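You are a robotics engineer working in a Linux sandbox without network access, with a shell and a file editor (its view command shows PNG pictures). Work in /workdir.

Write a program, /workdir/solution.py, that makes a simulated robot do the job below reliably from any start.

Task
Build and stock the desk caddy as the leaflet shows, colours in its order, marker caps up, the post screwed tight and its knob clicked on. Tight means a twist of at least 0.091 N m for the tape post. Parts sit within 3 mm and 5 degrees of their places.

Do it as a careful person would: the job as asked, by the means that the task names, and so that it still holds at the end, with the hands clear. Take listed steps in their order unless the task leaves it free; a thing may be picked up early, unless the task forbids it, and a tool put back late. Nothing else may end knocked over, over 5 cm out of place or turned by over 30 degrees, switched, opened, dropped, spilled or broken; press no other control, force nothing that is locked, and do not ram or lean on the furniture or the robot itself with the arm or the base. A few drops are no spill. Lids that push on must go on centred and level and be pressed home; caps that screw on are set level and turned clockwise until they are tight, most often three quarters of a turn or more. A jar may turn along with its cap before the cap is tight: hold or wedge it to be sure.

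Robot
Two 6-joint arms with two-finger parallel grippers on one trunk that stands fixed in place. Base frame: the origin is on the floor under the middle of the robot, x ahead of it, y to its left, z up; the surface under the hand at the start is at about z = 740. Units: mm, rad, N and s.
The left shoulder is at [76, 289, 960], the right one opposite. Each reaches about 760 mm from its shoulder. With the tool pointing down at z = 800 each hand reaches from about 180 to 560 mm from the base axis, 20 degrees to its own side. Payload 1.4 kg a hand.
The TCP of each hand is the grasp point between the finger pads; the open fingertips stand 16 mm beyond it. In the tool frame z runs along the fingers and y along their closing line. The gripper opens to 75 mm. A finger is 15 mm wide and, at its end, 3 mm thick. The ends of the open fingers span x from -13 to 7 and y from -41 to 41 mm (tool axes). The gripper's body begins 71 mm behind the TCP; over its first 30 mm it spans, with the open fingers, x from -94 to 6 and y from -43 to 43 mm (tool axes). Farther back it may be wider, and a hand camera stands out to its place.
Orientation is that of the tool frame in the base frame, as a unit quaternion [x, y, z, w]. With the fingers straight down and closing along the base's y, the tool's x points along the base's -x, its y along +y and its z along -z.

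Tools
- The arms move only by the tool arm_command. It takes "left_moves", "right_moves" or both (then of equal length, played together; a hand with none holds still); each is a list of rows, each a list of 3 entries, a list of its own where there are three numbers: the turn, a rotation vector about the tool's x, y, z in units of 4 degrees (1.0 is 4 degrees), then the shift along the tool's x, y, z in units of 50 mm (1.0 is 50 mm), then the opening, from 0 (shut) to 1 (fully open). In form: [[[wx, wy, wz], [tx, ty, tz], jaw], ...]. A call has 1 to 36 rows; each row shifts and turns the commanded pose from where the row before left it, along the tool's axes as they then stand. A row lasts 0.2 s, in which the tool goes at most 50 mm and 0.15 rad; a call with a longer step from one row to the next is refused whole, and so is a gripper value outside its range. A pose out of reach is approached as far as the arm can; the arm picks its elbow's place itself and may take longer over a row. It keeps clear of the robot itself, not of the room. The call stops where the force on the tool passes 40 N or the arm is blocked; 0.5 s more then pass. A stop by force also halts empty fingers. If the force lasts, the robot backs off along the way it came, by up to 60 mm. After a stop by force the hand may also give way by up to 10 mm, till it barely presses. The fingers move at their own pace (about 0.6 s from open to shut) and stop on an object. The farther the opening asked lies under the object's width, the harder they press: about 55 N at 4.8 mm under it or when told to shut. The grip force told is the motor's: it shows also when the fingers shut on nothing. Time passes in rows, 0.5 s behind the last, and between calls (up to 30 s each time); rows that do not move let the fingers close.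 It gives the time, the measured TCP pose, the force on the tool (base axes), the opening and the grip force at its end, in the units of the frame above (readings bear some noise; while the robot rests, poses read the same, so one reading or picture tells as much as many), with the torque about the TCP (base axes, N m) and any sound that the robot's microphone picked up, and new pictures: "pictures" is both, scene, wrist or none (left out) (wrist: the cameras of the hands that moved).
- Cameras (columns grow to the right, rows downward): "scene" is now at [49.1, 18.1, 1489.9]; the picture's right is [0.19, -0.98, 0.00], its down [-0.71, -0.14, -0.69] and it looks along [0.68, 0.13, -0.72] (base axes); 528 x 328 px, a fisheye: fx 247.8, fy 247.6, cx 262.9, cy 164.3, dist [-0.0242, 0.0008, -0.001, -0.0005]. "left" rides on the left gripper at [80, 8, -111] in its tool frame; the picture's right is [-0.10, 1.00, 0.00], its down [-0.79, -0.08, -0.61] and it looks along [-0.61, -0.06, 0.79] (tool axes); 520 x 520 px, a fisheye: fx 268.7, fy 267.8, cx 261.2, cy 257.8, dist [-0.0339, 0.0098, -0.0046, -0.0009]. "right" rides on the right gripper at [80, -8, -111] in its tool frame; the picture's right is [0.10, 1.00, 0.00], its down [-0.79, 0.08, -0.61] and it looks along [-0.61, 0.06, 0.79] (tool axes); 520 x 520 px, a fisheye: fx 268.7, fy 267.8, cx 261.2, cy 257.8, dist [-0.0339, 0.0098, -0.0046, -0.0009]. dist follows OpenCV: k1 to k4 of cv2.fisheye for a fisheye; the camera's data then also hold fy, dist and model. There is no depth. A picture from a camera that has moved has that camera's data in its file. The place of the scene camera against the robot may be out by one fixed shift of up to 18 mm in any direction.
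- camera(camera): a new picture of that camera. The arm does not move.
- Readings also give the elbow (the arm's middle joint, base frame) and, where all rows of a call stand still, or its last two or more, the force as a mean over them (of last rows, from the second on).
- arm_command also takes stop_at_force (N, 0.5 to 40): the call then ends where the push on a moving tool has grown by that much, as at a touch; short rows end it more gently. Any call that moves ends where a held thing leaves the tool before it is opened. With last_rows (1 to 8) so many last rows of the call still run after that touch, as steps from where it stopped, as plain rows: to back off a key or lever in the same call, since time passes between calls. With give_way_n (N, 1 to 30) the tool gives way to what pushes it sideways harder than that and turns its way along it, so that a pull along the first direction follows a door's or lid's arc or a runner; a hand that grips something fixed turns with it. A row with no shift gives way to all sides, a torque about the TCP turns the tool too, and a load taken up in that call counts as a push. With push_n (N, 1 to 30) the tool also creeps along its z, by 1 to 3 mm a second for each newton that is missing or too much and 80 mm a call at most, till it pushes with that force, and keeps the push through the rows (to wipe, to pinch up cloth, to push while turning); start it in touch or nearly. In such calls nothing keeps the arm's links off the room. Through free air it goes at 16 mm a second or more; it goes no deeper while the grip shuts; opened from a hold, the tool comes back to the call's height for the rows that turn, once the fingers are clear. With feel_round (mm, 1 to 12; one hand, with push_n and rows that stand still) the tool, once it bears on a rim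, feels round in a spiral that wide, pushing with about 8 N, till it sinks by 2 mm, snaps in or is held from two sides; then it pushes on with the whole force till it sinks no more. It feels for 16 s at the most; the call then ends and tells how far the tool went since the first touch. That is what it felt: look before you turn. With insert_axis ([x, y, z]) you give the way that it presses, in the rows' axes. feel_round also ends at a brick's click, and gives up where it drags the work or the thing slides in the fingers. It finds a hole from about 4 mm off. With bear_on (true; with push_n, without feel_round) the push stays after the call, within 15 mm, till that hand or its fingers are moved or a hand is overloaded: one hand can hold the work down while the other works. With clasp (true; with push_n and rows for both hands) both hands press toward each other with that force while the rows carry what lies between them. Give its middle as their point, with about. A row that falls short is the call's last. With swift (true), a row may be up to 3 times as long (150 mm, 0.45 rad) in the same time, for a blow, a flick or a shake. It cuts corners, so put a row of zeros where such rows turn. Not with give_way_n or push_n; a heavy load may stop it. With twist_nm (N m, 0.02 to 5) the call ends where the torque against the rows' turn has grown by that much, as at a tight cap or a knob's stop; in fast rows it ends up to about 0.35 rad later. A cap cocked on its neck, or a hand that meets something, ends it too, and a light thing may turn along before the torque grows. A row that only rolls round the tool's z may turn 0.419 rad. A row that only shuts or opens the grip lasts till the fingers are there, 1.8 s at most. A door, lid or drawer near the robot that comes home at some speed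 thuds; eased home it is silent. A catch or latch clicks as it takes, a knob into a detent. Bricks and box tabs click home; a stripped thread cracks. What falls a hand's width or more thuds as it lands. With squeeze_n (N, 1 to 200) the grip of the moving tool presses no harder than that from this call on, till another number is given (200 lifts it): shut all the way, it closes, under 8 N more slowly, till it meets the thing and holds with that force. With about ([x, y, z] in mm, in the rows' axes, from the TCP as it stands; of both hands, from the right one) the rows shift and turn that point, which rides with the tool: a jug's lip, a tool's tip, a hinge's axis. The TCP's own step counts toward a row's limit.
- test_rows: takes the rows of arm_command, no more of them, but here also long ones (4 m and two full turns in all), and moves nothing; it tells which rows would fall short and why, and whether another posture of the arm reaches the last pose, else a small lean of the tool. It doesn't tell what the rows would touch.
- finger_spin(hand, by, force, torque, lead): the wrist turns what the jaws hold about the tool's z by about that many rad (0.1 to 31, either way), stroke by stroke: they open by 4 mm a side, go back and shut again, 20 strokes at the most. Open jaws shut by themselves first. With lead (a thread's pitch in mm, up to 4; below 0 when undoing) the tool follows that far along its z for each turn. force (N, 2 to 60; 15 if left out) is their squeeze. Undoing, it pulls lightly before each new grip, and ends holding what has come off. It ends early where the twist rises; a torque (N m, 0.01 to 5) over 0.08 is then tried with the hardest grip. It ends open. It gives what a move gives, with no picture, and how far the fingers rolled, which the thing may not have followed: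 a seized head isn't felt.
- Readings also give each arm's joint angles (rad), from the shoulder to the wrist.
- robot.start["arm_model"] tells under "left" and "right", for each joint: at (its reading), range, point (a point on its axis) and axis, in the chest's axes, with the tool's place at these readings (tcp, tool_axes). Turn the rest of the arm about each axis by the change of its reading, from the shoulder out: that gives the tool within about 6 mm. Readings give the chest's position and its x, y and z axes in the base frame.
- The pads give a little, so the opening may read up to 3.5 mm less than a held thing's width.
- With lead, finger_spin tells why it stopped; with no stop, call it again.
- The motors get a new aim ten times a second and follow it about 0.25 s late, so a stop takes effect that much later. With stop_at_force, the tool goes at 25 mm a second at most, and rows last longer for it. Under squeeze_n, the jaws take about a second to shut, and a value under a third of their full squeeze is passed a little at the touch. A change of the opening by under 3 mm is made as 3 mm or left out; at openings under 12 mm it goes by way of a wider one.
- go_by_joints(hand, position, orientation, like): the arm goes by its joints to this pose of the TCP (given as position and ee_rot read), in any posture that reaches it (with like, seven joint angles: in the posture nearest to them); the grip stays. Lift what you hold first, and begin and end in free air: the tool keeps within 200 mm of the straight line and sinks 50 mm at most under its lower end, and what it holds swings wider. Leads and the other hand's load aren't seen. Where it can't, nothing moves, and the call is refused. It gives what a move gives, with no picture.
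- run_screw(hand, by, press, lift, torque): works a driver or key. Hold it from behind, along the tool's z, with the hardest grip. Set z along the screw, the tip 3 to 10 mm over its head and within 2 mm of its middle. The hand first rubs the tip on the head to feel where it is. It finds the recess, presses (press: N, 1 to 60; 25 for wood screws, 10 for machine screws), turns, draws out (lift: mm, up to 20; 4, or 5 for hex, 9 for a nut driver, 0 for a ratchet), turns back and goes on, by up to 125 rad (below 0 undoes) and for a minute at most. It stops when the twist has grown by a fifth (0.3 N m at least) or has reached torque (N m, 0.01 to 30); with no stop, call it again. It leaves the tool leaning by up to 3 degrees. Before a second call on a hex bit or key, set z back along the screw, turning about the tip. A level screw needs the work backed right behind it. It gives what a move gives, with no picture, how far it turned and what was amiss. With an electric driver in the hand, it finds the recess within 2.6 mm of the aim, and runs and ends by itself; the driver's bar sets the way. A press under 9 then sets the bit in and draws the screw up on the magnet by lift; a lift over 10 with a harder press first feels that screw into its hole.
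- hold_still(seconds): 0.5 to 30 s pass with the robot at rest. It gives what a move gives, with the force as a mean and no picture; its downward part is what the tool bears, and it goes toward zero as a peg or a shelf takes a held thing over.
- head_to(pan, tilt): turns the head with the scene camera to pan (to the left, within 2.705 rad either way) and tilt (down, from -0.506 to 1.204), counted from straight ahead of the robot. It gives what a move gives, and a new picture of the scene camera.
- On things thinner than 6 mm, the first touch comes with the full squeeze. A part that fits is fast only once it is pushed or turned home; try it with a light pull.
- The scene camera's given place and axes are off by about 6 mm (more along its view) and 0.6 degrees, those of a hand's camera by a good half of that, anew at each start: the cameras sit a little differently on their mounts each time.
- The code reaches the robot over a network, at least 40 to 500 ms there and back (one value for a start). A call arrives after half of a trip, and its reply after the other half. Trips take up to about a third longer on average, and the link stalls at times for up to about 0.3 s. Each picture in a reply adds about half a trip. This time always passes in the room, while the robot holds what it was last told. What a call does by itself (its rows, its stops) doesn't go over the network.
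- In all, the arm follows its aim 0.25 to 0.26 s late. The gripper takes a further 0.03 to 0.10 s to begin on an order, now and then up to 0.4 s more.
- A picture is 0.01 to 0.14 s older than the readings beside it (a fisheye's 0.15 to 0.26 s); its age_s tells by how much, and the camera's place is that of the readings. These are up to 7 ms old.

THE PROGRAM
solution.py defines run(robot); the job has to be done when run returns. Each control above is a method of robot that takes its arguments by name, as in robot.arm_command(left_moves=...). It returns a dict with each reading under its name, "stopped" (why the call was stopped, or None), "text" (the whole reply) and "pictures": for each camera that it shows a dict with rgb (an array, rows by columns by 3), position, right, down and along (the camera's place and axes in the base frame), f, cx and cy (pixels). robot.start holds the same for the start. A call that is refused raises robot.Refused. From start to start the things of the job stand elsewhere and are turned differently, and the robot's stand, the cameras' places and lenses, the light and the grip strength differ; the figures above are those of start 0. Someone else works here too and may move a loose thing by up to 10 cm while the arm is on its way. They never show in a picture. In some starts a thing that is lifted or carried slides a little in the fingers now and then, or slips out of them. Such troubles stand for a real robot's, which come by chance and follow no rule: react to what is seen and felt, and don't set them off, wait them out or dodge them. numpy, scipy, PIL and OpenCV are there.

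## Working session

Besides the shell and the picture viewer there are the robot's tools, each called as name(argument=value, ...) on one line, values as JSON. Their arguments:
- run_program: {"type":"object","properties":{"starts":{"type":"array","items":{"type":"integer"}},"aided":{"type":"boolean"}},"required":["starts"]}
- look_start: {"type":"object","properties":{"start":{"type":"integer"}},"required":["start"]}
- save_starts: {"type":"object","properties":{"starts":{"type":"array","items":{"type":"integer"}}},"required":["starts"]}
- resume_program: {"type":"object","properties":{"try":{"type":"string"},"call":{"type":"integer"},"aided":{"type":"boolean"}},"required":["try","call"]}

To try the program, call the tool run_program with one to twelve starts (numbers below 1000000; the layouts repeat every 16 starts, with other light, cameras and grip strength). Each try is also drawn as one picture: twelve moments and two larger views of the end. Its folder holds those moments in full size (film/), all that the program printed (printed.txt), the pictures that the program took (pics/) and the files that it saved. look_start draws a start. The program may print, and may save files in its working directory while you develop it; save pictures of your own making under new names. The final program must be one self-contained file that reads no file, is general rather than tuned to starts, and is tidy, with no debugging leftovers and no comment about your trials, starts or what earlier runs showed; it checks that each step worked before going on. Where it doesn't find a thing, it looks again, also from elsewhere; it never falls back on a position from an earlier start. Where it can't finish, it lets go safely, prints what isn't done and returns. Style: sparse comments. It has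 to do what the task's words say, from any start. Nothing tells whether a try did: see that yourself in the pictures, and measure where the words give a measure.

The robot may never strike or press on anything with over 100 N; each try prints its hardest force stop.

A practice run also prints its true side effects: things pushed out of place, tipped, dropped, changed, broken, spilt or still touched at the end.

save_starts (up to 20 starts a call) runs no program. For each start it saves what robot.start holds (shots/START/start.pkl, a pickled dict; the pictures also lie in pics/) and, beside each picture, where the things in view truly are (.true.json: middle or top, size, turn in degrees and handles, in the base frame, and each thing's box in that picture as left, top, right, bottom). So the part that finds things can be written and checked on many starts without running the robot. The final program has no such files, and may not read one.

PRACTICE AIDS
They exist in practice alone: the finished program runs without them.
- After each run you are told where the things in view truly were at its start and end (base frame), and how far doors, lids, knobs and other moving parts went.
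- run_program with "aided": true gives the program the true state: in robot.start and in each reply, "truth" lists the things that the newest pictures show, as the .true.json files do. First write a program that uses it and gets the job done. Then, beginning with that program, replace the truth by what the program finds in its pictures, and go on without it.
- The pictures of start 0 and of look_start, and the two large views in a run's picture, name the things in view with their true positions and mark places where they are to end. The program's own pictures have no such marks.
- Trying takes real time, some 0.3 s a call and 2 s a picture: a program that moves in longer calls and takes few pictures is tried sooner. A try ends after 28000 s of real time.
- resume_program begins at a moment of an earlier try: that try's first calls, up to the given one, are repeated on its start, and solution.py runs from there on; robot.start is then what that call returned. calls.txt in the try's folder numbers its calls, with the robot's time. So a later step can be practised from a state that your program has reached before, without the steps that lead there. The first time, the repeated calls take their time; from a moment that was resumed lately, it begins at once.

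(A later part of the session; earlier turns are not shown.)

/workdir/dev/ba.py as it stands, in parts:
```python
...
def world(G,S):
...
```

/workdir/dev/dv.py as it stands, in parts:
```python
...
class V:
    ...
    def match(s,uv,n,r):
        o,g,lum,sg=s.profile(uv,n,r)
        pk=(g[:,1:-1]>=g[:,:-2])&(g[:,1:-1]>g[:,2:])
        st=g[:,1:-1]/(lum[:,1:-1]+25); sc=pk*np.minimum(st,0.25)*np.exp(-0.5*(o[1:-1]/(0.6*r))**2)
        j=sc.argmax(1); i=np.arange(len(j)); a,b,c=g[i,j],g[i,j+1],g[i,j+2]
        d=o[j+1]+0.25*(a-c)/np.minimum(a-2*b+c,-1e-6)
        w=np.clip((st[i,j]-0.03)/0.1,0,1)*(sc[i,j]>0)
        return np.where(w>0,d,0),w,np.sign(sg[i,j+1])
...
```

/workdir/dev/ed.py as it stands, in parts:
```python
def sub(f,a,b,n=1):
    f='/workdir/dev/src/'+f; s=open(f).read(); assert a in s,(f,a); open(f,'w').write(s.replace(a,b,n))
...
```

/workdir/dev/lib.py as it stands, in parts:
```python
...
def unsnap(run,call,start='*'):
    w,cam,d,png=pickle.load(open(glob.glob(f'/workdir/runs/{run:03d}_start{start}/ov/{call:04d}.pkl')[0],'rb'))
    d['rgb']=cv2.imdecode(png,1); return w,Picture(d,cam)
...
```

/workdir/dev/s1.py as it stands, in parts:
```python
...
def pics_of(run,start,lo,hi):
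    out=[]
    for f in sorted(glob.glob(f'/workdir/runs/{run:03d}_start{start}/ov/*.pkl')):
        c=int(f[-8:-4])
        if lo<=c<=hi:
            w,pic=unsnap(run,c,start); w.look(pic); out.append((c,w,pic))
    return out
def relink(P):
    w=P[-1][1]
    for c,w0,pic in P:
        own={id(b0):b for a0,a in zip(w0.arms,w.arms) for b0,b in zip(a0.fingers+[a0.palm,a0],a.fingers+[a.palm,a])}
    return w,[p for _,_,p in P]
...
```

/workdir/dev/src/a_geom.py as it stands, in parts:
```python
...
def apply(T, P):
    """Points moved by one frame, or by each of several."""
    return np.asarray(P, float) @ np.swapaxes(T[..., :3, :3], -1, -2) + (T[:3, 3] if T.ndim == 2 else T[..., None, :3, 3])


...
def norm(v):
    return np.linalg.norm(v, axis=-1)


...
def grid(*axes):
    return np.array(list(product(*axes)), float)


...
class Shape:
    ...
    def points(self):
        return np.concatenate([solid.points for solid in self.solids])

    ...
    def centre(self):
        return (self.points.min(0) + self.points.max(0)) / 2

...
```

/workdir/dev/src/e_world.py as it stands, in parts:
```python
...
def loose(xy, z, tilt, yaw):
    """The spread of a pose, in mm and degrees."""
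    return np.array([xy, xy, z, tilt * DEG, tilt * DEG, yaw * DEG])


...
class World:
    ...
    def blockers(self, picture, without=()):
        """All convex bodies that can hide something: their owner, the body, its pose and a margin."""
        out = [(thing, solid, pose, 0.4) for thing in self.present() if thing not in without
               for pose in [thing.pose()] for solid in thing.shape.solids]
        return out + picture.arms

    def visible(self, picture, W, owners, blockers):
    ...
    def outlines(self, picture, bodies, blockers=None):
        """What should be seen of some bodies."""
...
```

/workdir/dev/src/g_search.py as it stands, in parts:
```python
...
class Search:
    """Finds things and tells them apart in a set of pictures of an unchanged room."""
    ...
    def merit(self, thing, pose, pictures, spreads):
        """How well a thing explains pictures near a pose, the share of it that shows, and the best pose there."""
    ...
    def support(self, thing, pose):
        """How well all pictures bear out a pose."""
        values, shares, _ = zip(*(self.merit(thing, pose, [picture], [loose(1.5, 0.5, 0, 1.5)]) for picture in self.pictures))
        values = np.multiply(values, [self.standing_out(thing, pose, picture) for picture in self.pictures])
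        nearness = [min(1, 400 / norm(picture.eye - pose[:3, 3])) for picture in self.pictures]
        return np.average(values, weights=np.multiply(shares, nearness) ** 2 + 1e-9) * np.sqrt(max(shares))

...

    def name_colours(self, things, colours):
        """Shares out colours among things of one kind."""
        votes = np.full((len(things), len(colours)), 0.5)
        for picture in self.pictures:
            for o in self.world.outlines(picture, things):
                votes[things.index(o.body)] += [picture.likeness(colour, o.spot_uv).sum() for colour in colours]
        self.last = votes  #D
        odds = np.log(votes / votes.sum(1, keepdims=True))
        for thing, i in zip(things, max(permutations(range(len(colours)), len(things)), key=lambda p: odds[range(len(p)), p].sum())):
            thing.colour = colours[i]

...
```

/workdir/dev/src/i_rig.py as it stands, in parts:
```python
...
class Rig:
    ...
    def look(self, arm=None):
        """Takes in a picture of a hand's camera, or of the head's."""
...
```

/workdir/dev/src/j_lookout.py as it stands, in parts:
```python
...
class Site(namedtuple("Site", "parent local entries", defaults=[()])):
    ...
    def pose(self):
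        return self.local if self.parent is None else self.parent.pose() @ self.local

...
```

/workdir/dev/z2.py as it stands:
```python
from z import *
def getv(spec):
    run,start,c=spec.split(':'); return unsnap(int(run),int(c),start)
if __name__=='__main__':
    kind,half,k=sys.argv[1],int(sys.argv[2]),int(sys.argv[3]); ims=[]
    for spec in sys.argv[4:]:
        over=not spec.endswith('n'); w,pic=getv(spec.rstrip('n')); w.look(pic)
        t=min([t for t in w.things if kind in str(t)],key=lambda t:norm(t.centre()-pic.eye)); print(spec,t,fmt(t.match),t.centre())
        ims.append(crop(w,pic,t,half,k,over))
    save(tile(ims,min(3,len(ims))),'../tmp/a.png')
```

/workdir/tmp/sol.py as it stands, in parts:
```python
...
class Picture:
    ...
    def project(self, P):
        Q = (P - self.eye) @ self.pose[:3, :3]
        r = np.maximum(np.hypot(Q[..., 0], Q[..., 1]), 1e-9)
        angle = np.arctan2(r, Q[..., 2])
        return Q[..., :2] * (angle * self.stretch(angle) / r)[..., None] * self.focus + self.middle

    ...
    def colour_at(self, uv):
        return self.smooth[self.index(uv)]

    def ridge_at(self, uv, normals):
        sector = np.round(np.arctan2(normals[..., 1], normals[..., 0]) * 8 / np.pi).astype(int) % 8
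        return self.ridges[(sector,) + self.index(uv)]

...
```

```bash
cd /workdir/dev/src; cat e_world.py; sed -n '/^class Picture/,$p' d_picture.py
```

```text
# ---------------------------------------------------------------- the estimate of all poses


def loose(xy, z, tilt, yaw):
    """The spread of a pose, in mm and degrees."""
    return np.array([xy, xy, z, tilt * DEG, tilt * DEG, yaw * DEG])


Match = namedtuple("Match", "edges colour share count fits")
SWELL = 0.25  # by how many pixels a whole outline may look too fat or too thin


class Body:
    """Something with a pose relative to its parent (the room, if there is none)."""

    def __init__(self, world, kind, colour=None, parent=None, local=None, spread=None):
        self.world, self.kind, self.colour = world, kind, colour
        self.parent, self.local = parent, np.eye(4) if local is None else local
        self.at = None if spread is None else world.enrol(self, spread)
        self.known, self.misses, self.match, self.site = local is not None, 0, None, None

    def __str__(self):
        return f"{self.colour} {self.kind}" if self.kind in ("roll", "memo", "marker") else self.kind

    @property
    def shape(self):
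        return SHAPES[self.kind]

    def pose(self):
        return self.local if self.parent is None else self.parent.pose() @ self.local

    def centre(self):
        return apply(self.pose(), self.shape.centre)

    def lowest(self):
        return apply(self.pose(), self.shape.points)[:, 2].min()

    def jacobian(self):
        """How the body moves about the origin with each figure of the estimate."""
        J = np.zeros((6, len(self.world.covariance))) if self.parent is None else self.parent.jacobian()
        if self.at is not None:
            J[:, self.at] += adjoint(frame(self.pose()[:3, 3], None if self.parent is None else self.parent.pose()[:3, :3]))
        return J

    def nudge(self, d):
        self.local = frame(self.local[:3, 3] + d[:3], rot(d[3:], 1.0) @ self.local[:3, :3])

    def put(self, parent, local, spread):
        self.parent, self.local, self.known, self.misses = parent, local, True, 0
        self.world.forget(self.at, 0.0, spread)

    def loosen(self, spread, about=None):
        """Allows for a motion against the parent, about the body's origin or about a point in the parent's axes."""
        root = adjoint(frame(np.zeros(3) if about is None else about - self.local[:3, 3])) * spread
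        self.world.covariance[self.at, self.at] += root @ root.T
        return root @ root.T

    def root(self):
        return self.parent.root() if isinstance(self.parent, Body) else self

    def family(self):
        return [self] + [b for child in self.world.things if child.parent is self for b in child.family()]


class Outline:
    """The edges and colour spots of a body that one picture should show."""

    def __init__(self, body, picture, pose=None):
        self.body, pose = body, body.pose() if pose is None else pose
        eye = apply(inverse(pose), picture.eye)
        stride = max(1, int(norm(eye - body.shape.centre) / 300))
        self.points, self.directions, self.outward = body.shape.contour(eye)[::stride].swapaxes(0, 1)
        self.spots = body.shape.facing_spots(eye)

    def measure(self, picture, pose=None):
        pose = self.body.pose() if pose is None else pose
        W = apply(pose, self.points)
        self.uv, self.flow = picture.flow(W)
        along = picture.project(W + 0.5 * self.directions @ pose[:3, :3].T) - self.uv
        self.normals = unit(along)[:, ::-1] * (-1, 1)
        self.length = np.minimum(2.5 * norm(along), 1)
        self.rows = np.einsum("ni,nij->nj", self.normals, self.flow)
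        self.swell = (unit(self.rows[:, :3]) * unit(self.outward @ pose[:3, :3].T)).sum(1)
        self.spot_uv, self.spot_flow = picture.flow(apply(pose, self.spots))
        return self

    def judge(self, picture, least):
        self.measure(picture)
        offsets, weights = picture.edges_near(self.uv, self.normals, np.full(len(self.uv), 2.0))
        edges = np.average((np.abs(offsets) < 0.9) & (weights > 0.25), weights=self.length + 1e-6)
        colour = picture.likeness(self.body.colour, self.spot_uv).mean() if len(self.spots) >= 3 else 0.5
        return Match(edges, colour, self.share, len(self.points), edges + 0.25 * colour > least)


def climb(views, covariance, rng):
    """The small motion, within a spread, that best lays outlines on their pictures; and how well edges and colours agree."""
    values, vectors = np.linalg.eigh(covariance)
    root, lines = vectors * np.sqrt(np.maximum(values, 0)), []
    for picture, outlines in views:
        uv, flow, normals = (np.concatenate([getattr(o, name) for o in outlines]) for name in ("uv", "flow", "normals"))
        some = rng.permutation(len(uv))[:260 // len(views)]
        lines.append((picture, uv[some], flow[some] @ root, normals[some]))
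    spots = [(picture, o.body.colour, o.spot_uv, o.spot_flow @ root) for picture, outlines in views for o in outlines if len(o.spots)]
    count, flow = sum(len(s[2]) for s in spots) + 1e-9, np.concatenate([line[2] for line in lines])

    def evidence(z):
        def moved(uv, flow):
            return uv + (z @ flow.reshape(-1, 6).T).reshape(len(z), -1, 2)
        edges = sum(picture.ridge_at(moved(uv, f), normals).sum(1) for picture, uv, f, normals in lines)
        colour = sum(picture.likeness(c, moved(uv, f)).sum(1) for picture, c, uv, f in spots)
        return edges / len(flow), np.zeros(len(z)) + colour / count

    def merit(z):
        return np.dot((1, 0.4), evidence(z)) - 0.003 * (z * z).sum(1)

    gains, axes = np.linalg.eigh(np.einsum("nij,nik->jk", flow, flow) / len(flow))
    pixels = np.sqrt(np.maximum(gains, 1e-9))
    z = 1.3 * rng.normal(size=(int(np.clip(30 * np.prod(1 + pixels / 2), 100, 6000)), 6))
    z[0] = 0
    z = z[np.argsort(-merit(z))[:4 + len(z) // 250]]
    for step in np.geomspace(2.5, 0.35, 14):
        tries = z[:, None] + (rng.normal(size=(len(z), 14, 6)) * np.minimum(step / pixels, 0.5) * 0.7) @ axes.T
        tries[:, 0] = z
        merits = merit(tries.reshape(-1, 6)).reshape(len(z), -1)
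        z = tries[np.arange(len(z)), merits.argmax(1)]
    z = z[merits.max(1).argmax()]
    return (root @ z, *np.ravel(evidence(z[None])))


class World:
    """A Kalman filter over the errors of the arms and cameras and the poses of all things, fed by edges."""

    def __init__(self):
        self.covariance, self.members = np.zeros((0, 0)), []
        self.things, self.arms = [], []
        self.rng = np.random.default_rng(0)

    def enrol(self, member, spread):
        at = slice(len(self.covariance), len(self.covariance) + len(spread))
        self.covariance = block_diag(self.covariance, np.diag(np.square(spread)))
        self.members.append(member)
        return at

    def forget(self, at, kept, spread):
        self.covariance[at] *= np.reshape(kept, (-1, 1))
        self.covariance[:, at] *= kept
        self.covariance[at, at] += np.diag(np.square(spread))

    def shift(self, change):
        for member in self.members:
            member.nudge(change[member.at])

    def add(self, kind, colour, parent=None, local=None, spread=loose(1, 1, 1, 1)):
        self.things.append(Body(self, kind, colour, parent, local, spread))
        return self.things[-1]

    def present(self):
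        return [thing for thing in self.things if thing.known and thing.root().known]

    def blockers(self, picture, without=()):
        """All convex bodies that can hide something: their owner, the body, its pose and a margin."""
        out = [(thing, solid, pose, 0.4) for thing in self.present() if thing not in without
               for pose in [thing.pose()] for solid in thing.shape.solids]
        return out + picture.arms

    def visible(self, picture, W, owners, blockers):
        seen = picture.covers(picture.project(W))
        sight, distance = unit(W - picture.eye), norm(W - picture.eye)
        for owner, solid, pose, grow in blockers:
            to = apply(pose, solid.centre) - picture.eye
            reach = solid.radius + 2 * grow
            cone = np.sqrt(to @ to - reach ** 2) if to @ to > reach ** 2 else -np.inf
            near = np.flatnonzero(seen & (sight @ to > cone) & (distance > norm(to) - reach))
            if len(near):
                back = inverse(pose)
                margin = np.where(owners[near] == id(owner), -0.3, grow)[:, None]
                seen[near] &= ~solid.hides(apply(back, picture.eye), apply(back, W[near]), margin)
        return seen

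    def outlines(self, picture, bodies, blockers=None):
        """What should be seen of some bodies."""
        outlines = [Outline(body, picture) for body in bodies]
        if not outlines:
            return []
        sets = [apply(o.body.pose(), np.r_[o.points, o.spots]) for o in outlines]
        owners = np.concatenate([np.full(len(P), id(o.body)) for P, o in zip(sets, outlines)])
        seen = self.visible(picture, np.concatenate(sets), owners, self.blockers(picture) if blockers is None else blockers)
        for o, keep in zip(outlines, np.split(seen, np.cumsum([len(P) for P in sets]))):
            n = len(o.points)
            o.share = keep[:n].sum() / max(n, 1)
            o.points, o.directions, o.outward, o.spots = o.points[keep[:n]], o.directions[keep[:n]], o.outward[keep[:n]], o.spots[keep[n:]]
        return [o.measure(picture) for o in outlines if len(o.points) >= 6]

    def relative(self, picture, outlines):
        camera = picture.camera.jacobian()
        return np.concatenate([o.body.jacobian() - camera for o in outlines])

    def blur(self, outlines, reference):
        """How many pixels each outline may be off against a camera or another body."""
        J = reference.jacobian()
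        S = [o.body.jacobian() - J for o in outlines]
        return np.array([np.sqrt(abs(np.mean(((o.rows @ (s @ self.covariance @ s.T)) * o.rows).sum(1)))) for o, s in zip(outlines, S)])

    def rough_fit(self, picture, outlines):
        """Lays outlines on the picture as one rigid group with the first; returns the change of the estimate."""
        S = self.relative(picture, outlines[:1])
        spread = S @ self.covariance @ S.T
        move = climb([(picture, outlines)], spread, self.rng)[0]
        change = self.covariance @ S.T @ np.linalg.lstsq(spread, move, rcond=1e-14)[0]
        self.shift(change)
        picture.aim()
        return change

    def fine_fit(self, picture, outlines, change, reaches):
        """Fits outlines to their nearest edges; returns the change of the estimate and its new covariance."""
        S = self.relative(picture, outlines)
        cross = self.covariance @ S.T
        about = [adjoint(frame(apply(o.body.pose(), o.points.mean(0)))) * np.r_[[1] * 3, [0.5 / o.body.shape.radius] * 3]
                 * norm(o.body.centre() - picture.eye) / 2000 for o in outlines]
        slack = block_diag(*[a @ a.T for a in about])
        total = S @ cross + slack
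        splits = np.cumsum([len(o.points) for o in outlines])[:-1]
        for reach in reaches:
            uv, normals = np.concatenate([o.measure(picture).uv for o in outlines]), np.concatenate([o.normals for o in outlines])
            found = picture.edges_near(uv, normals, np.full(len(uv), reach))
            offsets, weights = (np.split(a, splits) for a in found)
            step = np.zeros((len(outlines), 6))
            for _ in range(3):
                A, b = [], []
                for o, d, w, s in zip(outlines, offsets, weights, step):
                    w = 3.0 * w * o.length / (1 + ((d - o.rows @ s) / (0.3 * reach)) ** 2) ** 2
                    weighted = o.rows.T * w - np.outer(o.rows.T @ (w * o.swell), w * o.swell) / (w @ o.swell ** 2 + SWELL ** -2)
                    A.append(weighted @ o.rows)
                    b.append(weighted @ d)
                A = block_diag(*A)
                gain = np.linalg.inv(np.eye(len(A)) + A @ total)
                pull = gain @ (np.concatenate(b) + A @ S @ change)
                step = (total @ pull - S @ change).reshape(-1, 6)
            self.shift(cross @ pull - change)
            change = cross @ pull
            picture.aim()
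        covariance = self.covariance - cross @ gain @ A @ cross.T
        return change, (covariance + covariance.T) / 2

    def fit(self, picture, outlines, rough, least=0.48):
        """Takes in what a picture tells of those outlines that it bears out."""
        bodies, change = [o.body for o in outlines], np.zeros(len(self.covariance))
        if rough:
            change = self.rough_fit(picture, outlines)
            outlines = self.outlines(picture, bodies)
        good, reaches = outlines, (3.5, 2.5, 2, 2)
        while good:
            change, covariance = self.fine_fit(picture, good, change, reaches)
            for o in outlines:
                o.body.match = o.judge(picture, least)
            kept = [o for o in good if o.body.match.fits]
            if len(kept) == len(good):
                self.covariance = covariance
                return True
            good, reaches = kept, (2.5, 2)
        self.shift(-change)
        picture.aim()
        return False

    def look(self, picture):
        """Updates the estimate from a picture; each thing's match then tells how well it was seen there."""
        fingers = [finger for arm in self.arms if arm.camera is picture.camera and not arm.held and arm.width > 25 for finger in arm.fingers]
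        for body in self.things + fingers:
            body.match = None
        picture.arms = [entry for arm in self.arms for entry in arm.blockers(picture)]
        waiting = self.present() + fingers
        outlines = self.outlines(picture, waiting)
        while outlines:
            blur = self.blur(outlines, picture.camera)
            first = np.argmax([np.sqrt(len(o.points)) / max(b, 1) for o, b in zip(outlines, blur)])
            outlines.insert(0, outlines.pop(first))
            carrier = outlines[0].body.root().parent
            close = self.blur(outlines, outlines[0].body) < (2.5 if blur[first] > 1.2 else 1.2)
            group = [o for o, near in zip(outlines, close) if near and o.body.root().parent is carrier]
            self.fit(picture, group, blur[first] > 1.2)
            waiting = [o.body for o in outlines if o not in group]
            outlines = self.outlines(picture, waiting)

    def seek(self, picture, body, spread, about=None):
        """Looks for a body in a wider spread, which is taken back if it is not there either."""
        added = body.loosen(spread, about)
        outlines = self.outlines(picture, [part for part in body.family() if part.known])
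        if not (outlines and self.fit(picture, outlines, True, 0.68)):
            self.covariance[body.at, body.at] -= added
class Picture:
    """One fisheye picture; its camera is a body whose pose is being estimated."""

    def __init__(self, data, camera):
        self.camera, self.rgb = camera, np.asarray(data["rgb"])
        self.focus = np.array([data["f"], data.get("fy", data["f"])])
        self.middle = np.array([data["cx"], data["cy"]])
        self.distortion = np.array(data.get("dist", np.zeros(4)), float)
        self.smooth = cv2.GaussianBlur(self.rgb.astype(np.float32), (0, 0), 0.6)
        self.size, self.arms = np.array(self.rgb.shape[1::-1]), []
        self.aim()

    def aim(self, pose=None):
        self.pose = self.camera.pose() if pose is None else pose
        self.eye = self.pose[:3, 3]

    def stretch(self, angle):
        t = np.minimum(angle * angle, 1.7)
        k = self.distortion
        return 1 + t * (k[0] + t * (k[1] + t * (k[2] + t * k[3])))

    def project(self, P):
        Q = (P - self.eye) @ self.pose[:3, :3]
        r = np.maximum(np.hypot(Q[..., 0], Q[..., 1]), 1e-9)
        angle = np.arctan2(r, Q[..., 2])
        return Q[..., :2] * (angle * self.stretch(angle) / r)[..., None] * self.focus + self.middle

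    def rays(self, uv):
        m = (uv - self.middle) / self.focus
        angle = norm(m)
        for _ in range(6):
            angle = norm(m) / self.stretch(angle)
        return np.concatenate([unit(m) * np.sin(angle)[..., None], np.cos(angle)[..., None]], -1) @ self.pose[:3, :3].T

    def flow(self, P):
        """Pixels of points, and how they shift with a small motion of the points about the origin."""
        uv = self.project(P)
        G = np.stack([self.project(P + 0.01 * e) - uv for e in (X, Y, Z)], -1) / 0.01
        return uv, np.concatenate([G, np.cross(P[:, None], G)], -1)

    def covers(self, uv):
        return np.all((uv > 4) & (uv < self.size - 5), -1) & (norm(uv - self.middle) < 262)

    def index(self, uv):
        u, v = np.moveaxis(np.clip(uv + 0.5, 0, self.size - 1).astype(np.int32), -1, 0)
        return v, u

    @cached_property
    def ridges(self):
        """For eight directions, how well each pixel looks like an edge across that direction."""
        image = cv2.GaussianBlur(np.log(self.smooth + 20), (0, 0), 0.9)
        gx, gy = cv2.Sobel(image, -1, 1, 0, scale=1 / 8), cv2.Sobel(image, -1, 0, 1, scale=1 / 8)
        xx, xy, yy = (cv2.transform(a * b, np.ones((1, 3))) for a, b in ((gx, gx), (gx, gy), (gy, gy)))
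        strength = [np.minimum(np.sqrt(np.abs(c * c * xx + 2 * c * s * xy + s * s * yy)) / 0.14, 1)
                    for c, s, _ in spokes(16)[:8].astype(np.float32)]
        return np.array([cv2.GaussianBlur(strength[i] - strength[i - 4], (0, 0), 0.9) for i in range(8)])

    @cached_property
    def palette(self):
        """Each pixel's place in the table of all pixel values."""
        r, g, b = np.moveaxis(np.minimum(np.sqrt(self.smooth) * 2.5, 39).astype(np.int32), -1, 0)
        return (r * 40 + g) * 40 + b

    def likeness(self, colour, uv):
        return colour_chances(colour)[self.palette[self.index(uv)]]

    def colour_at(self, uv):
        return self.smooth[self.index(uv)]

    def ridge_at(self, uv, normals):
        sector = np.round(np.arctan2(normals[..., 1], normals[..., 0]) * 8 / np.pi).astype(int) % 8
        return self.ridges[(sector,) + self.index(uv)]

    def edges_near(self, uv, normals, reach):
        """For each point the offset of the best edge along its normal, less the bloom of its bright side, and a weight."""
        steps = np.arange(-np.ceil(reach.max()) - 1, np.ceil(reach.max()) + 1.01, 0.5)
        across = 0
        for aside in (-1, 0, 1):
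            at = (uv[:, None] + steps[:, None] * normals[:, None] + aside * (normals[:, None, ::-1] * (1, -1))).astype(np.float32)
            across = across + cv2.remap(self.smooth, at[..., 0], at[..., 1], cv2.INTER_LINEAR, borderMode=cv2.BORDER_REPLICATE) / 3
        slope = norm(across[:, 2:] - across[:, :-2])
        contrast = slope[:, 1:-1] / (across[:, 2:-2].mean(-1) + 25)
        peak = (slope[:, 1:-1] >= slope[:, :-2]) & (slope[:, 1:-1] > slope[:, 2:]) & (np.abs(steps[2:-2]) <= reach[:, None])
        merit = peak * np.minimum(contrast, 0.25) * np.exp(-0.5 * (steps[2:-2] / (0.6 * reach[:, None])) ** 2)
        i, j = np.arange(len(uv)), merit.argmax(1)
        a, b, c = slope[i, j], slope[i, j + 1], slope[i, j + 2]
        weight = np.clip((contrast[i, j] - 0.03) / 0.1, 0, 1) * peak[i, j]
        before, after = (across[i, np.clip(j + 2 + k, 0, len(steps) - 1)].mean(-1) for k in (-3, 3))
        bloom = 0.8 * (before - after) / (before + after + 20)
        return (steps[j + 2] + 0.25 * (a - c) / np.minimum(a - 2 * b + c, -1e-6) - bloom) * (weight > 0), weight
```

```bash
cd /workdir/dev/src; cat b_parts.py
```

```text
# ---------------------------------------------------------------- parts

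TABLE = 740.0
BASE_TOP, GROOVE_FLOOR, GROOVE_X, GROOVE_Y, STUD_X = 13.5, 7.5, -37.3, 25.0, 106.5
WALL_TOP, SLOTS = 56.8, (-81.7, -52.6, -23.6, 81.7)
HOLES = (-32.0, 0.0, 32.0)
RACK_FLOOR, LONG_RACK, CROSS_RACK, MARKER_RACK = 4.0, (-21, 21), (-57, -19, 19, 57), (-46, 0, 46)
POST_RADIUS, POST_LENGTH, POST_FOOT, KNOB_RADIUS = 13.2, 67.0, 1.8, 18.6
ROLL_HEIGHT, MARKER_RADIUS = 15.0, 6.45
LEAFLET_SIZE, LEAFLET_LEAN = (427.0, 304.0), 29.5 * DEG
PALETTES = {"roll": ("black", "orange", "purple", "white"), "memo": ("pink", "yellow"), "marker": ("blue", "green", "red")}
# Where the leaflet's panels draw the parts of a kind, in the order of their places on the caddy.
DRAWN = {
    "roll": [[(-21.8, 131.7), (-21.8, 146.7), (79.8, 135.3), (79.8, 150)]],
    "memo": [[(18.8, 66.3), (26.8, 64.7)], [(116.8, 46.3), (127.2, 46.3)]],
    "marker": [[(-64.5, 62.3), (-55.8, 61.3), (-47.2, 59.7)], [(36.8, 69.7), (46.5, 68), (55.5, 66)]],
}
UPRIGHT = (X, Z, -Y)
FULL_OPENING = 75.0
CAMERA_SOLIDS = [Solid(corners((70, -22, -134), (104, 22, -99))), Solid(rod((-15, 0, -116), (85, 0, -116), 12))]


def base_shape():
    shape = Shape().box((-141, -48, 0), (141, 48, BASE_TOP))
    for y in (-GROOVE_Y, GROOVE_Y):
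        shape.prism(rectangle((GROOVE_X - 94.1, y - 3.1), (GROOVE_X + 94.1, y + 3.1)), 0, BASE_TOP, hole=True)
    shape.lathe([(3, BASE_TOP), (3, 23), (0.8, 26)], STUD_X)
    return shape.paint(grid(np.linspace(-132, 132, 12), (-40, -10, 10, 40), [BASE_TOP]), Z)


def long_wall_shape():
    outline, top = [(-93.5, 0), (93.5, 0), (93.5, WALL_TOP)], WALL_TOP
    for x in SLOTS[::-1]:
        outline += [(x + 4.5, top), (x + 3, top - 1.5), (x + 3, 31.6), (x - 3, 31.6), (x - 3, top - 1.5), (x - 4.5, top)]
    shape = Shape().prism(outline + [(-93.5, top)], -2.5, 2.5, UPRIGHT).fill(corners((-93.5, -2.5, 0), (93.5, 2.5, 31.6)))
    for a, b in zip((-96.5,) + SLOTS, SLOTS + (96.5,)):
        shape.fill(corners((a + 3, -2.5, 30), (b - 3, 2.5, top)))
    for side in (-1, 1):
        shape.paint(grid((-88, -67, -38, -8, 15, 40, 67, 88), [2.5 * side], (22, 45)), side * Y)
    return shape.paint(grid((-67, -38, -8, 15, 40, 67), [0], [top]), Z)


def cross_wall_shape():
    arch = [(39 * np.cos(a), 51.4 + 14.4 * np.sin(a)) for a in np.linspace(0, np.pi, 19)]
    outline = [(-39, 0)]
    for x in (-GROOVE_Y, GROOVE_Y):
        outline += [(x - 3.05, 0), (x - 3.05, 26), (x + 3.05, 26), (x + 3.05, 0)]
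    shape = Shape().prism(outline + [(39, 0)] + arch, -2.5, 2.5, UPRIGHT)
    shape.fill([(x, y, z) for x, z in arch[::2] + [(-39, 26), (39, 26)] for y in (-2.5, 2.5)])
    for a, b in ((-39, -28.05), (-21.95, 21.95), (28.05, 39)):
        shape.fill(corners((a, -2.5, 0), (b, 2.5, 28)))
    for side in (-1, 1):
        shape.paint(grid((-30, -10, 10, 30), [2.5 * side], (36, 52)), side * Y)
    return shape.paint(np.array([(x, 0, z) for x, z in arch[5:14:2]]), Z)


def rack_shape(x, y, z, grooves=(), reach=0.0):
    shape = Shape().box((-x, -y, 0), (x, y, z))
    for at in grooves:
        shape.prism(rectangle((-reach, at - 3), (reach, at + 3)), 0, z, hole=True)
    top = np.r_[grid(np.linspace(5 - x, x - 5, 6), (5 - y, y - 5), [z]), grid((5 - x, x - 5), np.linspace(5 - y, y - 5, 5), [z])]
    return shape.paint(top, Z)


def plate_shape():
    shape = Shape().box((-49.5, -27.7, 6.3), (49.5, 27.7, 16)).fill(corners((-46, -20, 0), (46, 20, 7)))
    for x in HOLES:
        shape.circle(7.2, 16, 1, x, hole=True)
    return shape.paint(np.r_[grid((-43, -21, 0, 21, 43), (-21, 21), [16]), grid((-16, 16), [0], [16])], Z)


def post_shape():
    r, h = POST_RADIUS, POST_LENGTH
    shape = Shape().lathe([(r - 0.5, POST_FOOT), (r, POST_FOOT + 0.5), (r, h - 3), (r - 2.3, h)]).fill(rod(0 * Z, 3 * Z, 6))
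    shape.circle(r - 0.5, POST_FOOT, -1).circle(r - 2.3, h, 1)
    shape.lathe([(3.9, h), (3.9, h + 9), (2.9, h + 10.2)]).circle(2.9, h + 10.2, 1)
    for z in (8, 24, 40, 54):
        shape.paint(r * spokes(10) + z * Z, spokes(10))
    return shape


def knob_shape():
    r, h = KNOB_RADIUS, 18.4
    shape = Shape().lathe([(15, 0), (r, 2.5), (r, 12.2), (15, h)]).circle(15, 0, -1).circle(15, h, 1)
    return shape.paint(9 * spokes(8) + h * Z, Z).paint(r * spokes(8) + 8 * Z, spokes(8))


def roll_shape():
    shape = Shape().cylinder(21, 0, ROLL_HEIGHT).circle(14.4, ROLL_HEIGHT, 1, hole=True)
    return shape.paint(18.8 * spokes(16) + ROLL_HEIGHT * Z, Z).paint(21 * spokes(16) + 7.5 * Z, spokes(16))


def memo_shape():
    shape = Shape().box((-10.35, -20.8, 0), (10.35, 20.8, 77.8)).paint(grid((-5, 5), (-15, 0, 15), [77.8]), Z)
    for side in (-1, 1):
        shape.paint(grid([10.35 * side], (-14, 14), (10, 40, 68)), side * X)
        shape.paint(grid([0], [20.8 * side], (10, 40, 68)), side * Y)
    return shape


def marker_shape():
    r = MARKER_RADIUS
    shape = Shape().lathe([(r - 0.8, 0), (r, 1), (r, 119.3), (r - 1, 122.3)]).circle(r - 0.8, 0, -1).circle(r - 1, 122.3, 1)
    for z in (44.3, 76.6, 83.3):
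        shape.circle(r, z, 0)
    for z in (52, 68, 92, 102, 112):
        shape.paint(r * spokes(10) + z * Z, spokes(10))
    return shape


def leaflet_shape():
    (w, h), (across, up, out) = LEAFLET_SIZE, LEAFLET_PLANE[:3, :3].T
    shape = Shape().prism(rectangle((-w / 2, 0), (w / 2, h)), -0.1, 0, (across, up, out))
    shape.fill(apply(LEAFLET_PLANE, corners((-w / 2, 0, -3), (w / 2, h, 0))))
    return shape.paint(apply(LEAFLET_PLANE, grid(np.linspace(5 - w / 2, w / 2 - 5, 9), np.linspace(5, h - 5, 6), [0])), out)


def finger_shape(side):
    """One finger of the shut hand, in the tool's axes."""
    inner, outer = [(5.3, 0, 16), (7, 0, -2), (6.4, 3.4, -53)], [(6.2, 2.7, 16), (6.2, 7.6, -11.4), (6.5, 22.7, -48.6)]
    back = [(-3.2, 0, 16), (-15.4, 0, 3.3), (-37.3, 1.5, -21.2)]
    inner, outer, back = (np.array(P, float) * (1, side, 1) for P in (inner, outer, back))
    shape = Shape()
    for P, normal in ((outer, side * Y), (back, -side * Y), (inner, -side * Y)):
        for a, b in zip(P, P[1:]):
            shape.line(a, b, normal, normal if P is back else X)
    shape.line(inner[0], outer[0], X, X, 1.0)
    shape.fill(np.r_[inner[:2], outer[:2], back[:2], np.array([(-3.2, 2.7, 16), (7, 0, -11), (-28, 0, -11), (-28, 6, -11)]) * (1, side, 1)])
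    root = [(7, 0, -2), (6.2, 7.6, -11.4), (-28, 0, -11), (-28, 6, -11), (6.5, 4, -60), (6.5, 25, -60), (6.5, 22.7, -48.6), (-70, 4, -60),
            (-62, 25, -60), (-60, 3, -47), (-60, 12, -47)]
    shape.fill(np.array(root) * (1, side, 1))
    return shape.fill(corners((-96, 3 * side, -72), (5, 26 * side, -55)))


def palm_shape():
    shape = Shape().fill(corners((-96, -44, -84), (7, 44, -61))).fill(rod((-44, 0, -80), (-44, 0, -200), 32))
    shape.solids += CAMERA_SOLIDS
    return shape.fill(corners((-96, -18, -104), (-70, 18, -80)))


LEAFLET_PLANE = frame(R=rot(Y, LEAFLET_LEAN) @ np.array([-Y, Z, -X]).T)
SHAPES = {
    "base": base_shape(), "long wall": long_wall_shape(), "cross wall": cross_wall_shape(), "plate": plate_shape(),
    "post": post_shape(), "knob": knob_shape(), "roll": roll_shape(), "memo": memo_shape(), "marker": marker_shape(),
    "long rack": rack_shape(103, 38, 15.3, LONG_RACK, 94), "cross rack": rack_shape(48.2, 74.2, 15, CROSS_RACK, 39.5),
    "marker rack": rack_shape(69.5, 21.8, 34.3),
    "leaflet": leaflet_shape(), "left finger": finger_shape(-1), "right finger": finger_shape(1), "palm": palm_shape(),
}


def resting(kind, up, period):
    """The pose of a part that rests on the table at the origin with one of its axes up, and the turns to try."""
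    shape = SHAPES[kind]
    R = np.eye(3) if up[2] > 0.5 else rot(X, np.pi) if up[2] < -0.5 else rot(np.cross(up, Z), np.pi / 2)
    place = -R @ shape.centre * (1, 1, 0) + (TABLE - (shape.points @ R[2]).min()) * Z
    return frame(place, R), np.arange(0, period + 1e-6, (6 if shape.radius > 80 else 12) * DEG)


USUAL_RESTS = {
    "leaflet": [(frame((0, 0, TABLE)), np.arange(-30, 31, 5) * DEG)], "base": [resting("base", Z, 2 * np.pi)],
    "post": [resting("post", X, 2 * np.pi), resting("post", Z, 0)], "knob": [resting("knob", Z, 0)], "roll": [resting("roll", Z, 0)],
    **{kind: [resting(kind, Z, np.pi)] for kind in ("long rack", "cross rack", "marker rack", "plate", "memo")},
}
OTHER_RESTS = {
    "long wall": [resting("long wall", up, 2 * np.pi) for up in (Y, -Y)], "cross wall": [resting("cross wall", Y, 2 * np.pi)],
    "plate": [resting("plate", -Z, np.pi), resting("plate", Y, 2 * np.pi)], "marker": [resting("marker", X, 2 * np.pi)],
    "knob": [resting("knob", X, 2 * np.pi), resting("knob", -Z, 0)],
    "roll": [resting("roll", X, np.pi)], "memo": [resting("memo", up, np.pi) for up in (X, Y)],
}
```

```bash
cd /workdir/dev; cat s2.py; cat > _e.py <<'EOT'
from ed import *
sub('src/g_search.py','''    def name_colours(self''','''    def slots_shown(self, wall, pose):
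        """How plainly the pictures show the two inner slots of a long wall in a pose."""
        before, total = (wall.parent, wall.local), 0.0
        for picture in self.pictures:
            wall.parent, wall.local = None, self.merit(wall, pose, [picture], [loose(1.5, 0.5, 0, 1.5)])[2]
            for o in self.world.outlines(picture, [wall]):
                inner = (np.abs(o.points[:, 0] - np.mean(SLOTS[1:3])) < 20) & (np.abs(o.directions[:, 0]) < 0.5)
                total += (picture.ridge_at(o.uv, o.normals) * o.length)[inner].sum()
        wall.parent, wall.local = before
        return total

    def name_colours(self''')
EOT
cat ed.py; python _e.py
```

```text
from s1 import *
def survey_case(run,start):
    P=pics_of(run,start,0,33); w,pics=relink(P)
    for t in w.things:
        if t.kind in('memo','knob','post','roll'): t.known=False
    fin=pickle.load(open(sorted(glob.glob(f'/workdir/runs/{run:03d}_start{start}/ck_*'))[0],'rb'))[2].world
    S=Search(w,pics); out=[]
    for kind in('memo','knob','post','roll'):
        ts=[t for t in w.things if t.kind==kind]; S.find(ts)
        out.append(kind+' '+' '.join('%d'%(100*v) for v in S.last[:len(ts)+1]))
        for t in ts:
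            d=min(norm(t.centre()-f.centre()) for f in fin.things if f.kind==kind)
            if not t.known or d>12: out.append('!!%s'%(t.known and t.centre()))
    print(run,start,' | '.join(out),flush=True)
for a in sys.argv[1:]: survey_case(*map(int,a.split(':')))
def sub(f,a,b,n=1):
    f='/workdir/dev/src/'+f; s=open(f).read(); assert a in s,(f,a); open(f,'w').write(s.replace(a,b,n))
def between(f,a,b,new):
    f='/workdir/dev/src/'+f; s=open(f).read(); i=s.index(a); j=len(s) if b is None else s.index(b,i+1); open(f,'w').write(s[:i]+new+s[j:])Traceback (most recent call last):
  File "/workdir/dev/_e.py", line 2, in <module>
    sub('src/g_search.py','''    def name_colours(self''','''    def slots_shown(self, wall, pose):
    ~~~^^^^^^^^^^^^^^^^^^^^^^^^^^^^^^^^^^^^^^^^^^^^^^^^^^^^^^^^^^^^^^^^^^^^^^^^^^^^^^^^^^^^^^^^^^^^
            """How plainly the pictures show the two inner slots of a long wall in a pose."""
            ^^^^^^^^^^^^^^^^^^^^^^^^^^^^^^^^^^^^^^^^^^^^^^^^^^^^^^^^^^^^^^^^^^^^^^^^^^^^^^^^^
    ...<8 lines>...
    
    
        def name_colours(self''')
        ^^^^^^^^^^^^^^^^^^^^^^^^^
  File "/workdir/dev/ed.py", line 2, in sub
    f='/workdir/dev/src/'+f; s=open(f).read(); assert a in s,(f,a); open(f,'w').write(s.replace(a,b,n))
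                               ~~~~^^^
FileNotFoundError: [Errno 2] No such file or directory: '/workdir/dev/src/src/g_search.py'
```

```bash
cd /workdir/dev; export OMP_NUM_THREADS=1; sed -i "s#'src/g_search.py'#'g_search.py'#" _e.py; python _e.py; cat s1.py; cat > s4.py <<'EOT'
from s1 import *
for a in sys.argv[1:]:
    run,start=map(int,a.split(':')); w,pics=relink(pics_of(run,start,0,33)); S=Search(w,pics); out=[]
    for t in w.things:
        if t.kind=='long wall':
            P=sorted([t.pose(),t.pose()@SPINS[12]],key=lambda T:T[1,0]); out.append('%.1f/%.1f (%.2f/%.2f)'%(*[S.slots_shown(t,T) for T in P],*[S.support(t,T) for T in P]))
    print(a,*out,flush=True)
EOT
(python s4.py 37:47 37:36 37:43 37:39 37:40 37:38 37:46 37:34 > ../tmp/o1 &  python s4.py 36:13 36:108 36:111 36:112 36:114 36:4 36:7 36:11 > ../tmp/o2; wait); cat ../tmp/o1 ../tmp/o2
```

```text
from z2 import *
import lib
def pics_of(run,start,lo,hi):
    out=[]
    for f in sorted(glob.glob(f'/workdir/runs/{run:03d}_start{start}/ov/*.pkl')):
        c=int(f[-8:-4])
        if lo<=c<=hi:
            w,pic=unsnap(run,c,start); w.look(pic); out.append((c,w,pic))
    return out
def relink(P):
    w=P[-1][1]
    for c,w0,pic in P:
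        own={id(b0):b for a0,a in zip(w0.arms,w.arms) for b0,b in zip(a0.fingers+[a0.palm,a0],a.fingers+[a.palm,a])}
    return w,[p for _,_,p in P]
if __name__=='__main__':
    run,start,lo,hi=map(int,sys.argv[1:5]); P=pics_of(run,start,lo,hi); w,pics=relink(P); print([c for c,_,_ in P])
    t=[t for t in w.things if not t.known][0]; print(t,t.centre()); last=t.centre()
    t0=time.time(); S=Search(w,pics); S.find_fallen(t,(last[:2]-150,last[:2]+150),[]); print(np.array(S.last),t.known,t.centre(),t.pose()[2,:3],t.lowest(),'%.0fs'%(time.time()-t0))
    save(tile([crop(w,p,t,100,2) for p in pics],3),'../tmp/a.png')
37:47 21.9/14.8 (0.38/0.42) 10.8/0.2 (0.36/0.33)
37:36 33.7/12.1 (0.34/0.36) 11.5/-4.1 (0.32/0.28)
37:43 36.0/-4.2 (0.35/0.31) 20.8/7.0 (0.28/0.28)
37:39 26.0/-10.8 (0.34/0.29) 26.3/11.8 (0.31/0.32)
37:40 16.4/1.2 (0.40/0.37) 16.2/10.7 (0.35/0.33)
37:38 33.1/-1.6 (0.36/0.33) 10.3/5.4 (0.29/0.29)
37:46 28.5/10.4 (0.35/0.33) 22.1/-0.0 (0.37/0.34)
37:34 15.7/-3.8 (0.27/0.24) 4.5/-7.0 (0.22/0.17)
36:13 8.1/8.4 (0.29/0.27) 14.1/-5.2 (0.35/0.32)
36:108 36.5/-12.7 (0.36/0.34) 27.6/2.7 (0.33/0.31)
36:111 16.8/6.6 (0.34/0.34) 14.9/6.9 (0.32/0.33)
36:112 7.5/-5.9 (0.36/0.32) 14.3/4.8 (0.37/0.34)
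36:114 13.1/-7.3 (0.32/0.31) 8.8/-10.9 (0.29/0.22)
36:4 29.5/14.5 (0.33/0.35) 9.8/-1.8 (0.32/0.30)
36:7 31.1/-17.0 (0.36/0.30) 34.0/18.2 (0.33/0.32)
36:11 30.4/11.1 (0.32/0.30) 19.6/12.3 (0.29/0.27)
```

```bash
cd /workdir/dev; export OMP_NUM_THREADS=1; cat > s5.py <<'EOT'
from s1 import *
import re
for a in sys.argv[1:]:
    run,start=map(int,a.split(':')); out=[]
    for line in open(f'/workdir/runs/{run:03d}_start{start}/log.txt'):
        if 'checkpoint 2' in line or 'TROUBLE' in line: break
        m=re.match(r'\[(\d+)\]\s+(sight long wall|held|sight base)',line)
        if not m: continue
        w,pic=unsnap(run,int(m[1]),start); w.look(pic); S=Search(w,[pic])
        t=min([t for t in w.things if t.kind=='long wall'],key=lambda t:norm(t.centre()-apply(pic.camera.parent.pose(),0*Z)))
        P=sorted([t.pose(),t.pose()@SPINS[12]],key=lambda T:T[1,0]); out.append('%s%.0f/%.0f'%(m[2][-1] if m[2]=='held' else m[2][6],*[S.slots_shown(t,T) for T in P]))
    print(a,*out,flush=True)
EOT
(python s5.py 37:47 37:36 37:43 37:39 37:40 37:38 37:46  > ../tmp/o1 &  python s5.py 36:13 36:108 36:111 36:112 36:114 36:4 36:7 36:11 > ../tmp/o2; wait); cat ../tmp/o1 ../tmp/o2
```

```text
37:47 l8/8 l15/7 d17/1 b19/-0 b18/0 l8/11 l7/-4 l9/-1 d-2/2 b1/-0 b1/1 l-5/10
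37:36 l24/17 l15/19 d19/0 b19/0 b16/0 l17/6 l24/4 l8/9 d0/14 b14/-1 b13/-1 l2/25
37:43 l10/8 l6/2 d0/8 b0/10 b1/9 l10/6 l-2/11 l12/22 d14/1 b0/16 b1/15 l19/8
37:39 l7/3 l11/0 d0/8 b0/8 b0/6 l5/4 l23/14 l23/20 d0/21 b18/0 b15/0
37:40 l14/15 l22/13 d1/17 b-1/16 b-1/14
37:38 l10/9 l22/7 d24/-0 b24/1 b26/1 l20/19 l10/11 l19/19 d26/-0 b22/0 b25/0 l12/19
37:46 l17/15 l19/23 d20/0 b23/1 b22/0 l15/21 l15/24 l20/20 d22/1 b21/0 b20/1 l16/25
36:13 l10/12 l12/16 d0/12 b0/14 b0/15 l9/12 l12/14 l13/10 d1/20 b0/13 b1/19
36:108 l11/11 l15/10 d29/-0 b31/0 b28/0 l20/9 l16/12 l20/20 d29/0 b26/1 b26/0 l11/8
36:111 l14/17 l25/21 d20/1 b23/0 b22/0 l16/21 l17/15 l24/22 d25/0 b25/0 b22/0 l13/21
36:112 l16/14 l17/23 d19/0 b17/0 b18/0 l21/18 l15/21 l19/22 d24/0 b25/1 b23/0 l18/2
36:114 l12/5 l10/15 d0/13 b1/19 b0/20 l23/8 l13/10 l13/20 d0/14 b1/21 b-0/22 l21/9
36:4 l15/6 l17/8 d17/3 b17/1 b21/-0 l19/6 l11/6 l15/9 d21/1 b31/-1 b29/1 l17/8
36:7 l9/9 l10/4 d0/12 b0/16 b0/19 l4/10 l11/13 l12/9 d0/15 b1/18 b1/15 l7/12
36:11 l5/7 l7/3 d0/11 b0/10 b0/15 l9/4 l10/10 l10/12 d0/15 b0/14 b0/16 l10/12
```

```bash
cd /workdir/dev; export OMP_NUM_THREADS=1; cat > s5.py <<'EOT'
from s1 import *
import re
def shown(S,wall,pose,picture):
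    w=S.world; before=(wall.parent,wall.local); wall.parent,wall.local=None,pose
    xs=np.array(SLOTS[1:3]); P=apply(pose,grid([0],[0],[WALL_TOP-0.5])+np.stack([np.outer(xs+d,X) for d in (-10,0,10)],1).reshape(-1,3))
    vis=w.visible(picture,P+2*Z,np.full(len(P),id(wall)),w.blockers(picture)).reshape(2,3).all(1)
    c=np.log(picture.colour_at(picture.project(P))+10).reshape(2,3,3)
    con=np.minimum(norm(c[:,1]-c[:,0]),norm(c[:,1]-c[:,2]))
    wall.parent,wall.local=before
    return con[vis]
for a in sys.argv[1:]:
    run,start=map(int,a.split(':')); out=[]
    for line in open(f'/workdir/runs/{run:03d}_start{start}/log.txt'):
        if 'checkpoint 2' in line or 'TROUBLE' in line: break
        m=re.match(r'\[(\d+)\]\s+(sight long wall|held|sight base)',line)
        if not m: continue
        w,pic=unsnap(run,int(m[1]),start); w.look(pic); S=Search(w,[])
        t=min([t for t in w.things if t.kind=='long wall'],key=lambda t:norm(t.centre()-apply(pic.camera.parent.pose(),0*Z)))
        P=sorted([t.pose(),t.pose()@SPINS[12]],key=lambda T:T[1,0]); out.append('%s%s/%s'%(m[2][-1] if m[2]=='held' else m[2][6],*[','.join('%d'%(100*v) for v in shown(S,t,T,pic)) for T in P]))
    print(a,*out,flush=True)
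EOT
(python s5.py 37:47 37:36 37:43 37:39 37:40 37:38 37:46  > ../tmp/o1 &  python s5.py 36:13 36:108 36:111 36:112 36:114 36:4 36:7 36:11 > ../tmp/o2; wait); cat ../tmp/o1 ../tmp/o2
```

```text
37:47 l182,126/2,18 l206,115/29,11 d215,83/44 b171,97/ b175,112/31,15 l143,103/3,1 l85,89/1,14 l22/1,38 d172/2,33 b1,4/33 b1,3/ l0,0/77,68
37:36 l109,117/5,4 l143,79/7,63 d82,39/ b46,28/ b64,32/ l102,96/1,1 l93,76/0,11 l51,9/1,11 d/0,11 b36,4/52,16 b38,4/ l6,1/60,68
37:43 l8,61/3,3 l1,67/12,12 d/31,4 b/17 b/10,5 l7,53/1,3 l51,200/10,2 l63,178/4,6 d41,197/ b/9,137 b103/18,137 l4,10/58,80
37:39 l1,23/2,6 l2,80/12,9 d/21 b/8 b/3,9 l8,19/0,0 l24,36/4,24 l53,10/2,30 d/3,21 b0,6/ b1,7/
37:40 l73,87/34,0 l89,47/31,33 d/37,1 b/34,11 b/33,9
37:38 l124,122/2,10 l127,90/16,25 d114,64/ b169,33/ b160,18/ l131,81/3,5 l183,133/2,13 l197,148/30,38 d219,141/ b171,168/49 b176,168/28 l187,111/1,7
37:46 l175,134/2,27 l185,156/41,20 d194,133/ b192,154/ b191,170/ l157,89/1,10 l162,108/3,5 l190,133/46,5 d194,130/ b196,166/ b192,175/ l169,106/1,2
36:13 l46,107/1,3 l64,5/4,29 d/14,86 b/5 b/3,103 l10,5/13,1 l128,88/0,4 l47,12/3,40 d/6,39 b/3 b/2
36:108 l208,151/1,22 l219,190/35,32 d232,189/ b200,173/ b192,168/ l194,105/5,8 l216,135/1,2 l209,153/31,25 d228,188/ b221,202/41,10 b215,212/31,18 l195,171/4,11
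36:111 l194,106/3,1 l215,80/20,26 d207,81/ b199,111/ b198,99/ l171,105/2,1 l186,89/1,5 l203,64/23,6 d212,96/ b213,115/ b211,110/ l180,116/1,1
36:112 l177,38/9,0 l184,18/25,8 d206/ b145,16/ b145,12/ l78,78/5,2 l167,78/5,5 l195,81/44,13 d202,72/ b181,55/ b179,56/ l143,86/3,8
36:114 l121,121/18,28 l58,13/8,50 d/6,56 b/2,13 b102/1,11 l72,82/2,28 l78,121/22,16 l37,38/18,42 d/15,61 b/1,16 b59/5,19 l48,86/8,25
36:4 l130,120/3,13 l115,70/11,71 d112,29/ b80,5/ b83,9/116 l114,67/1,15 l103,106/2,3 l102,102/11,57 d106,61/74 b115,59/18,74 b123,66/14,84 l124,84/1,4
36:7 l9,22/1,3 l2,35/1,10 d/12 b/11 b/2,1 l10,6/2,2 l29,53/1,5 l58,88/6,7 d/6,111 b/7,87 b/10,92 l59,19/3,1
36:11 l3,16/2,0 l0,13/17,9 d/35 b/30 b/28,5 l0,30/1,2 l76,21/0,0 l35,20/7,14 d/9,64 b/4,72 b/4,70 l5,53/1,1
```

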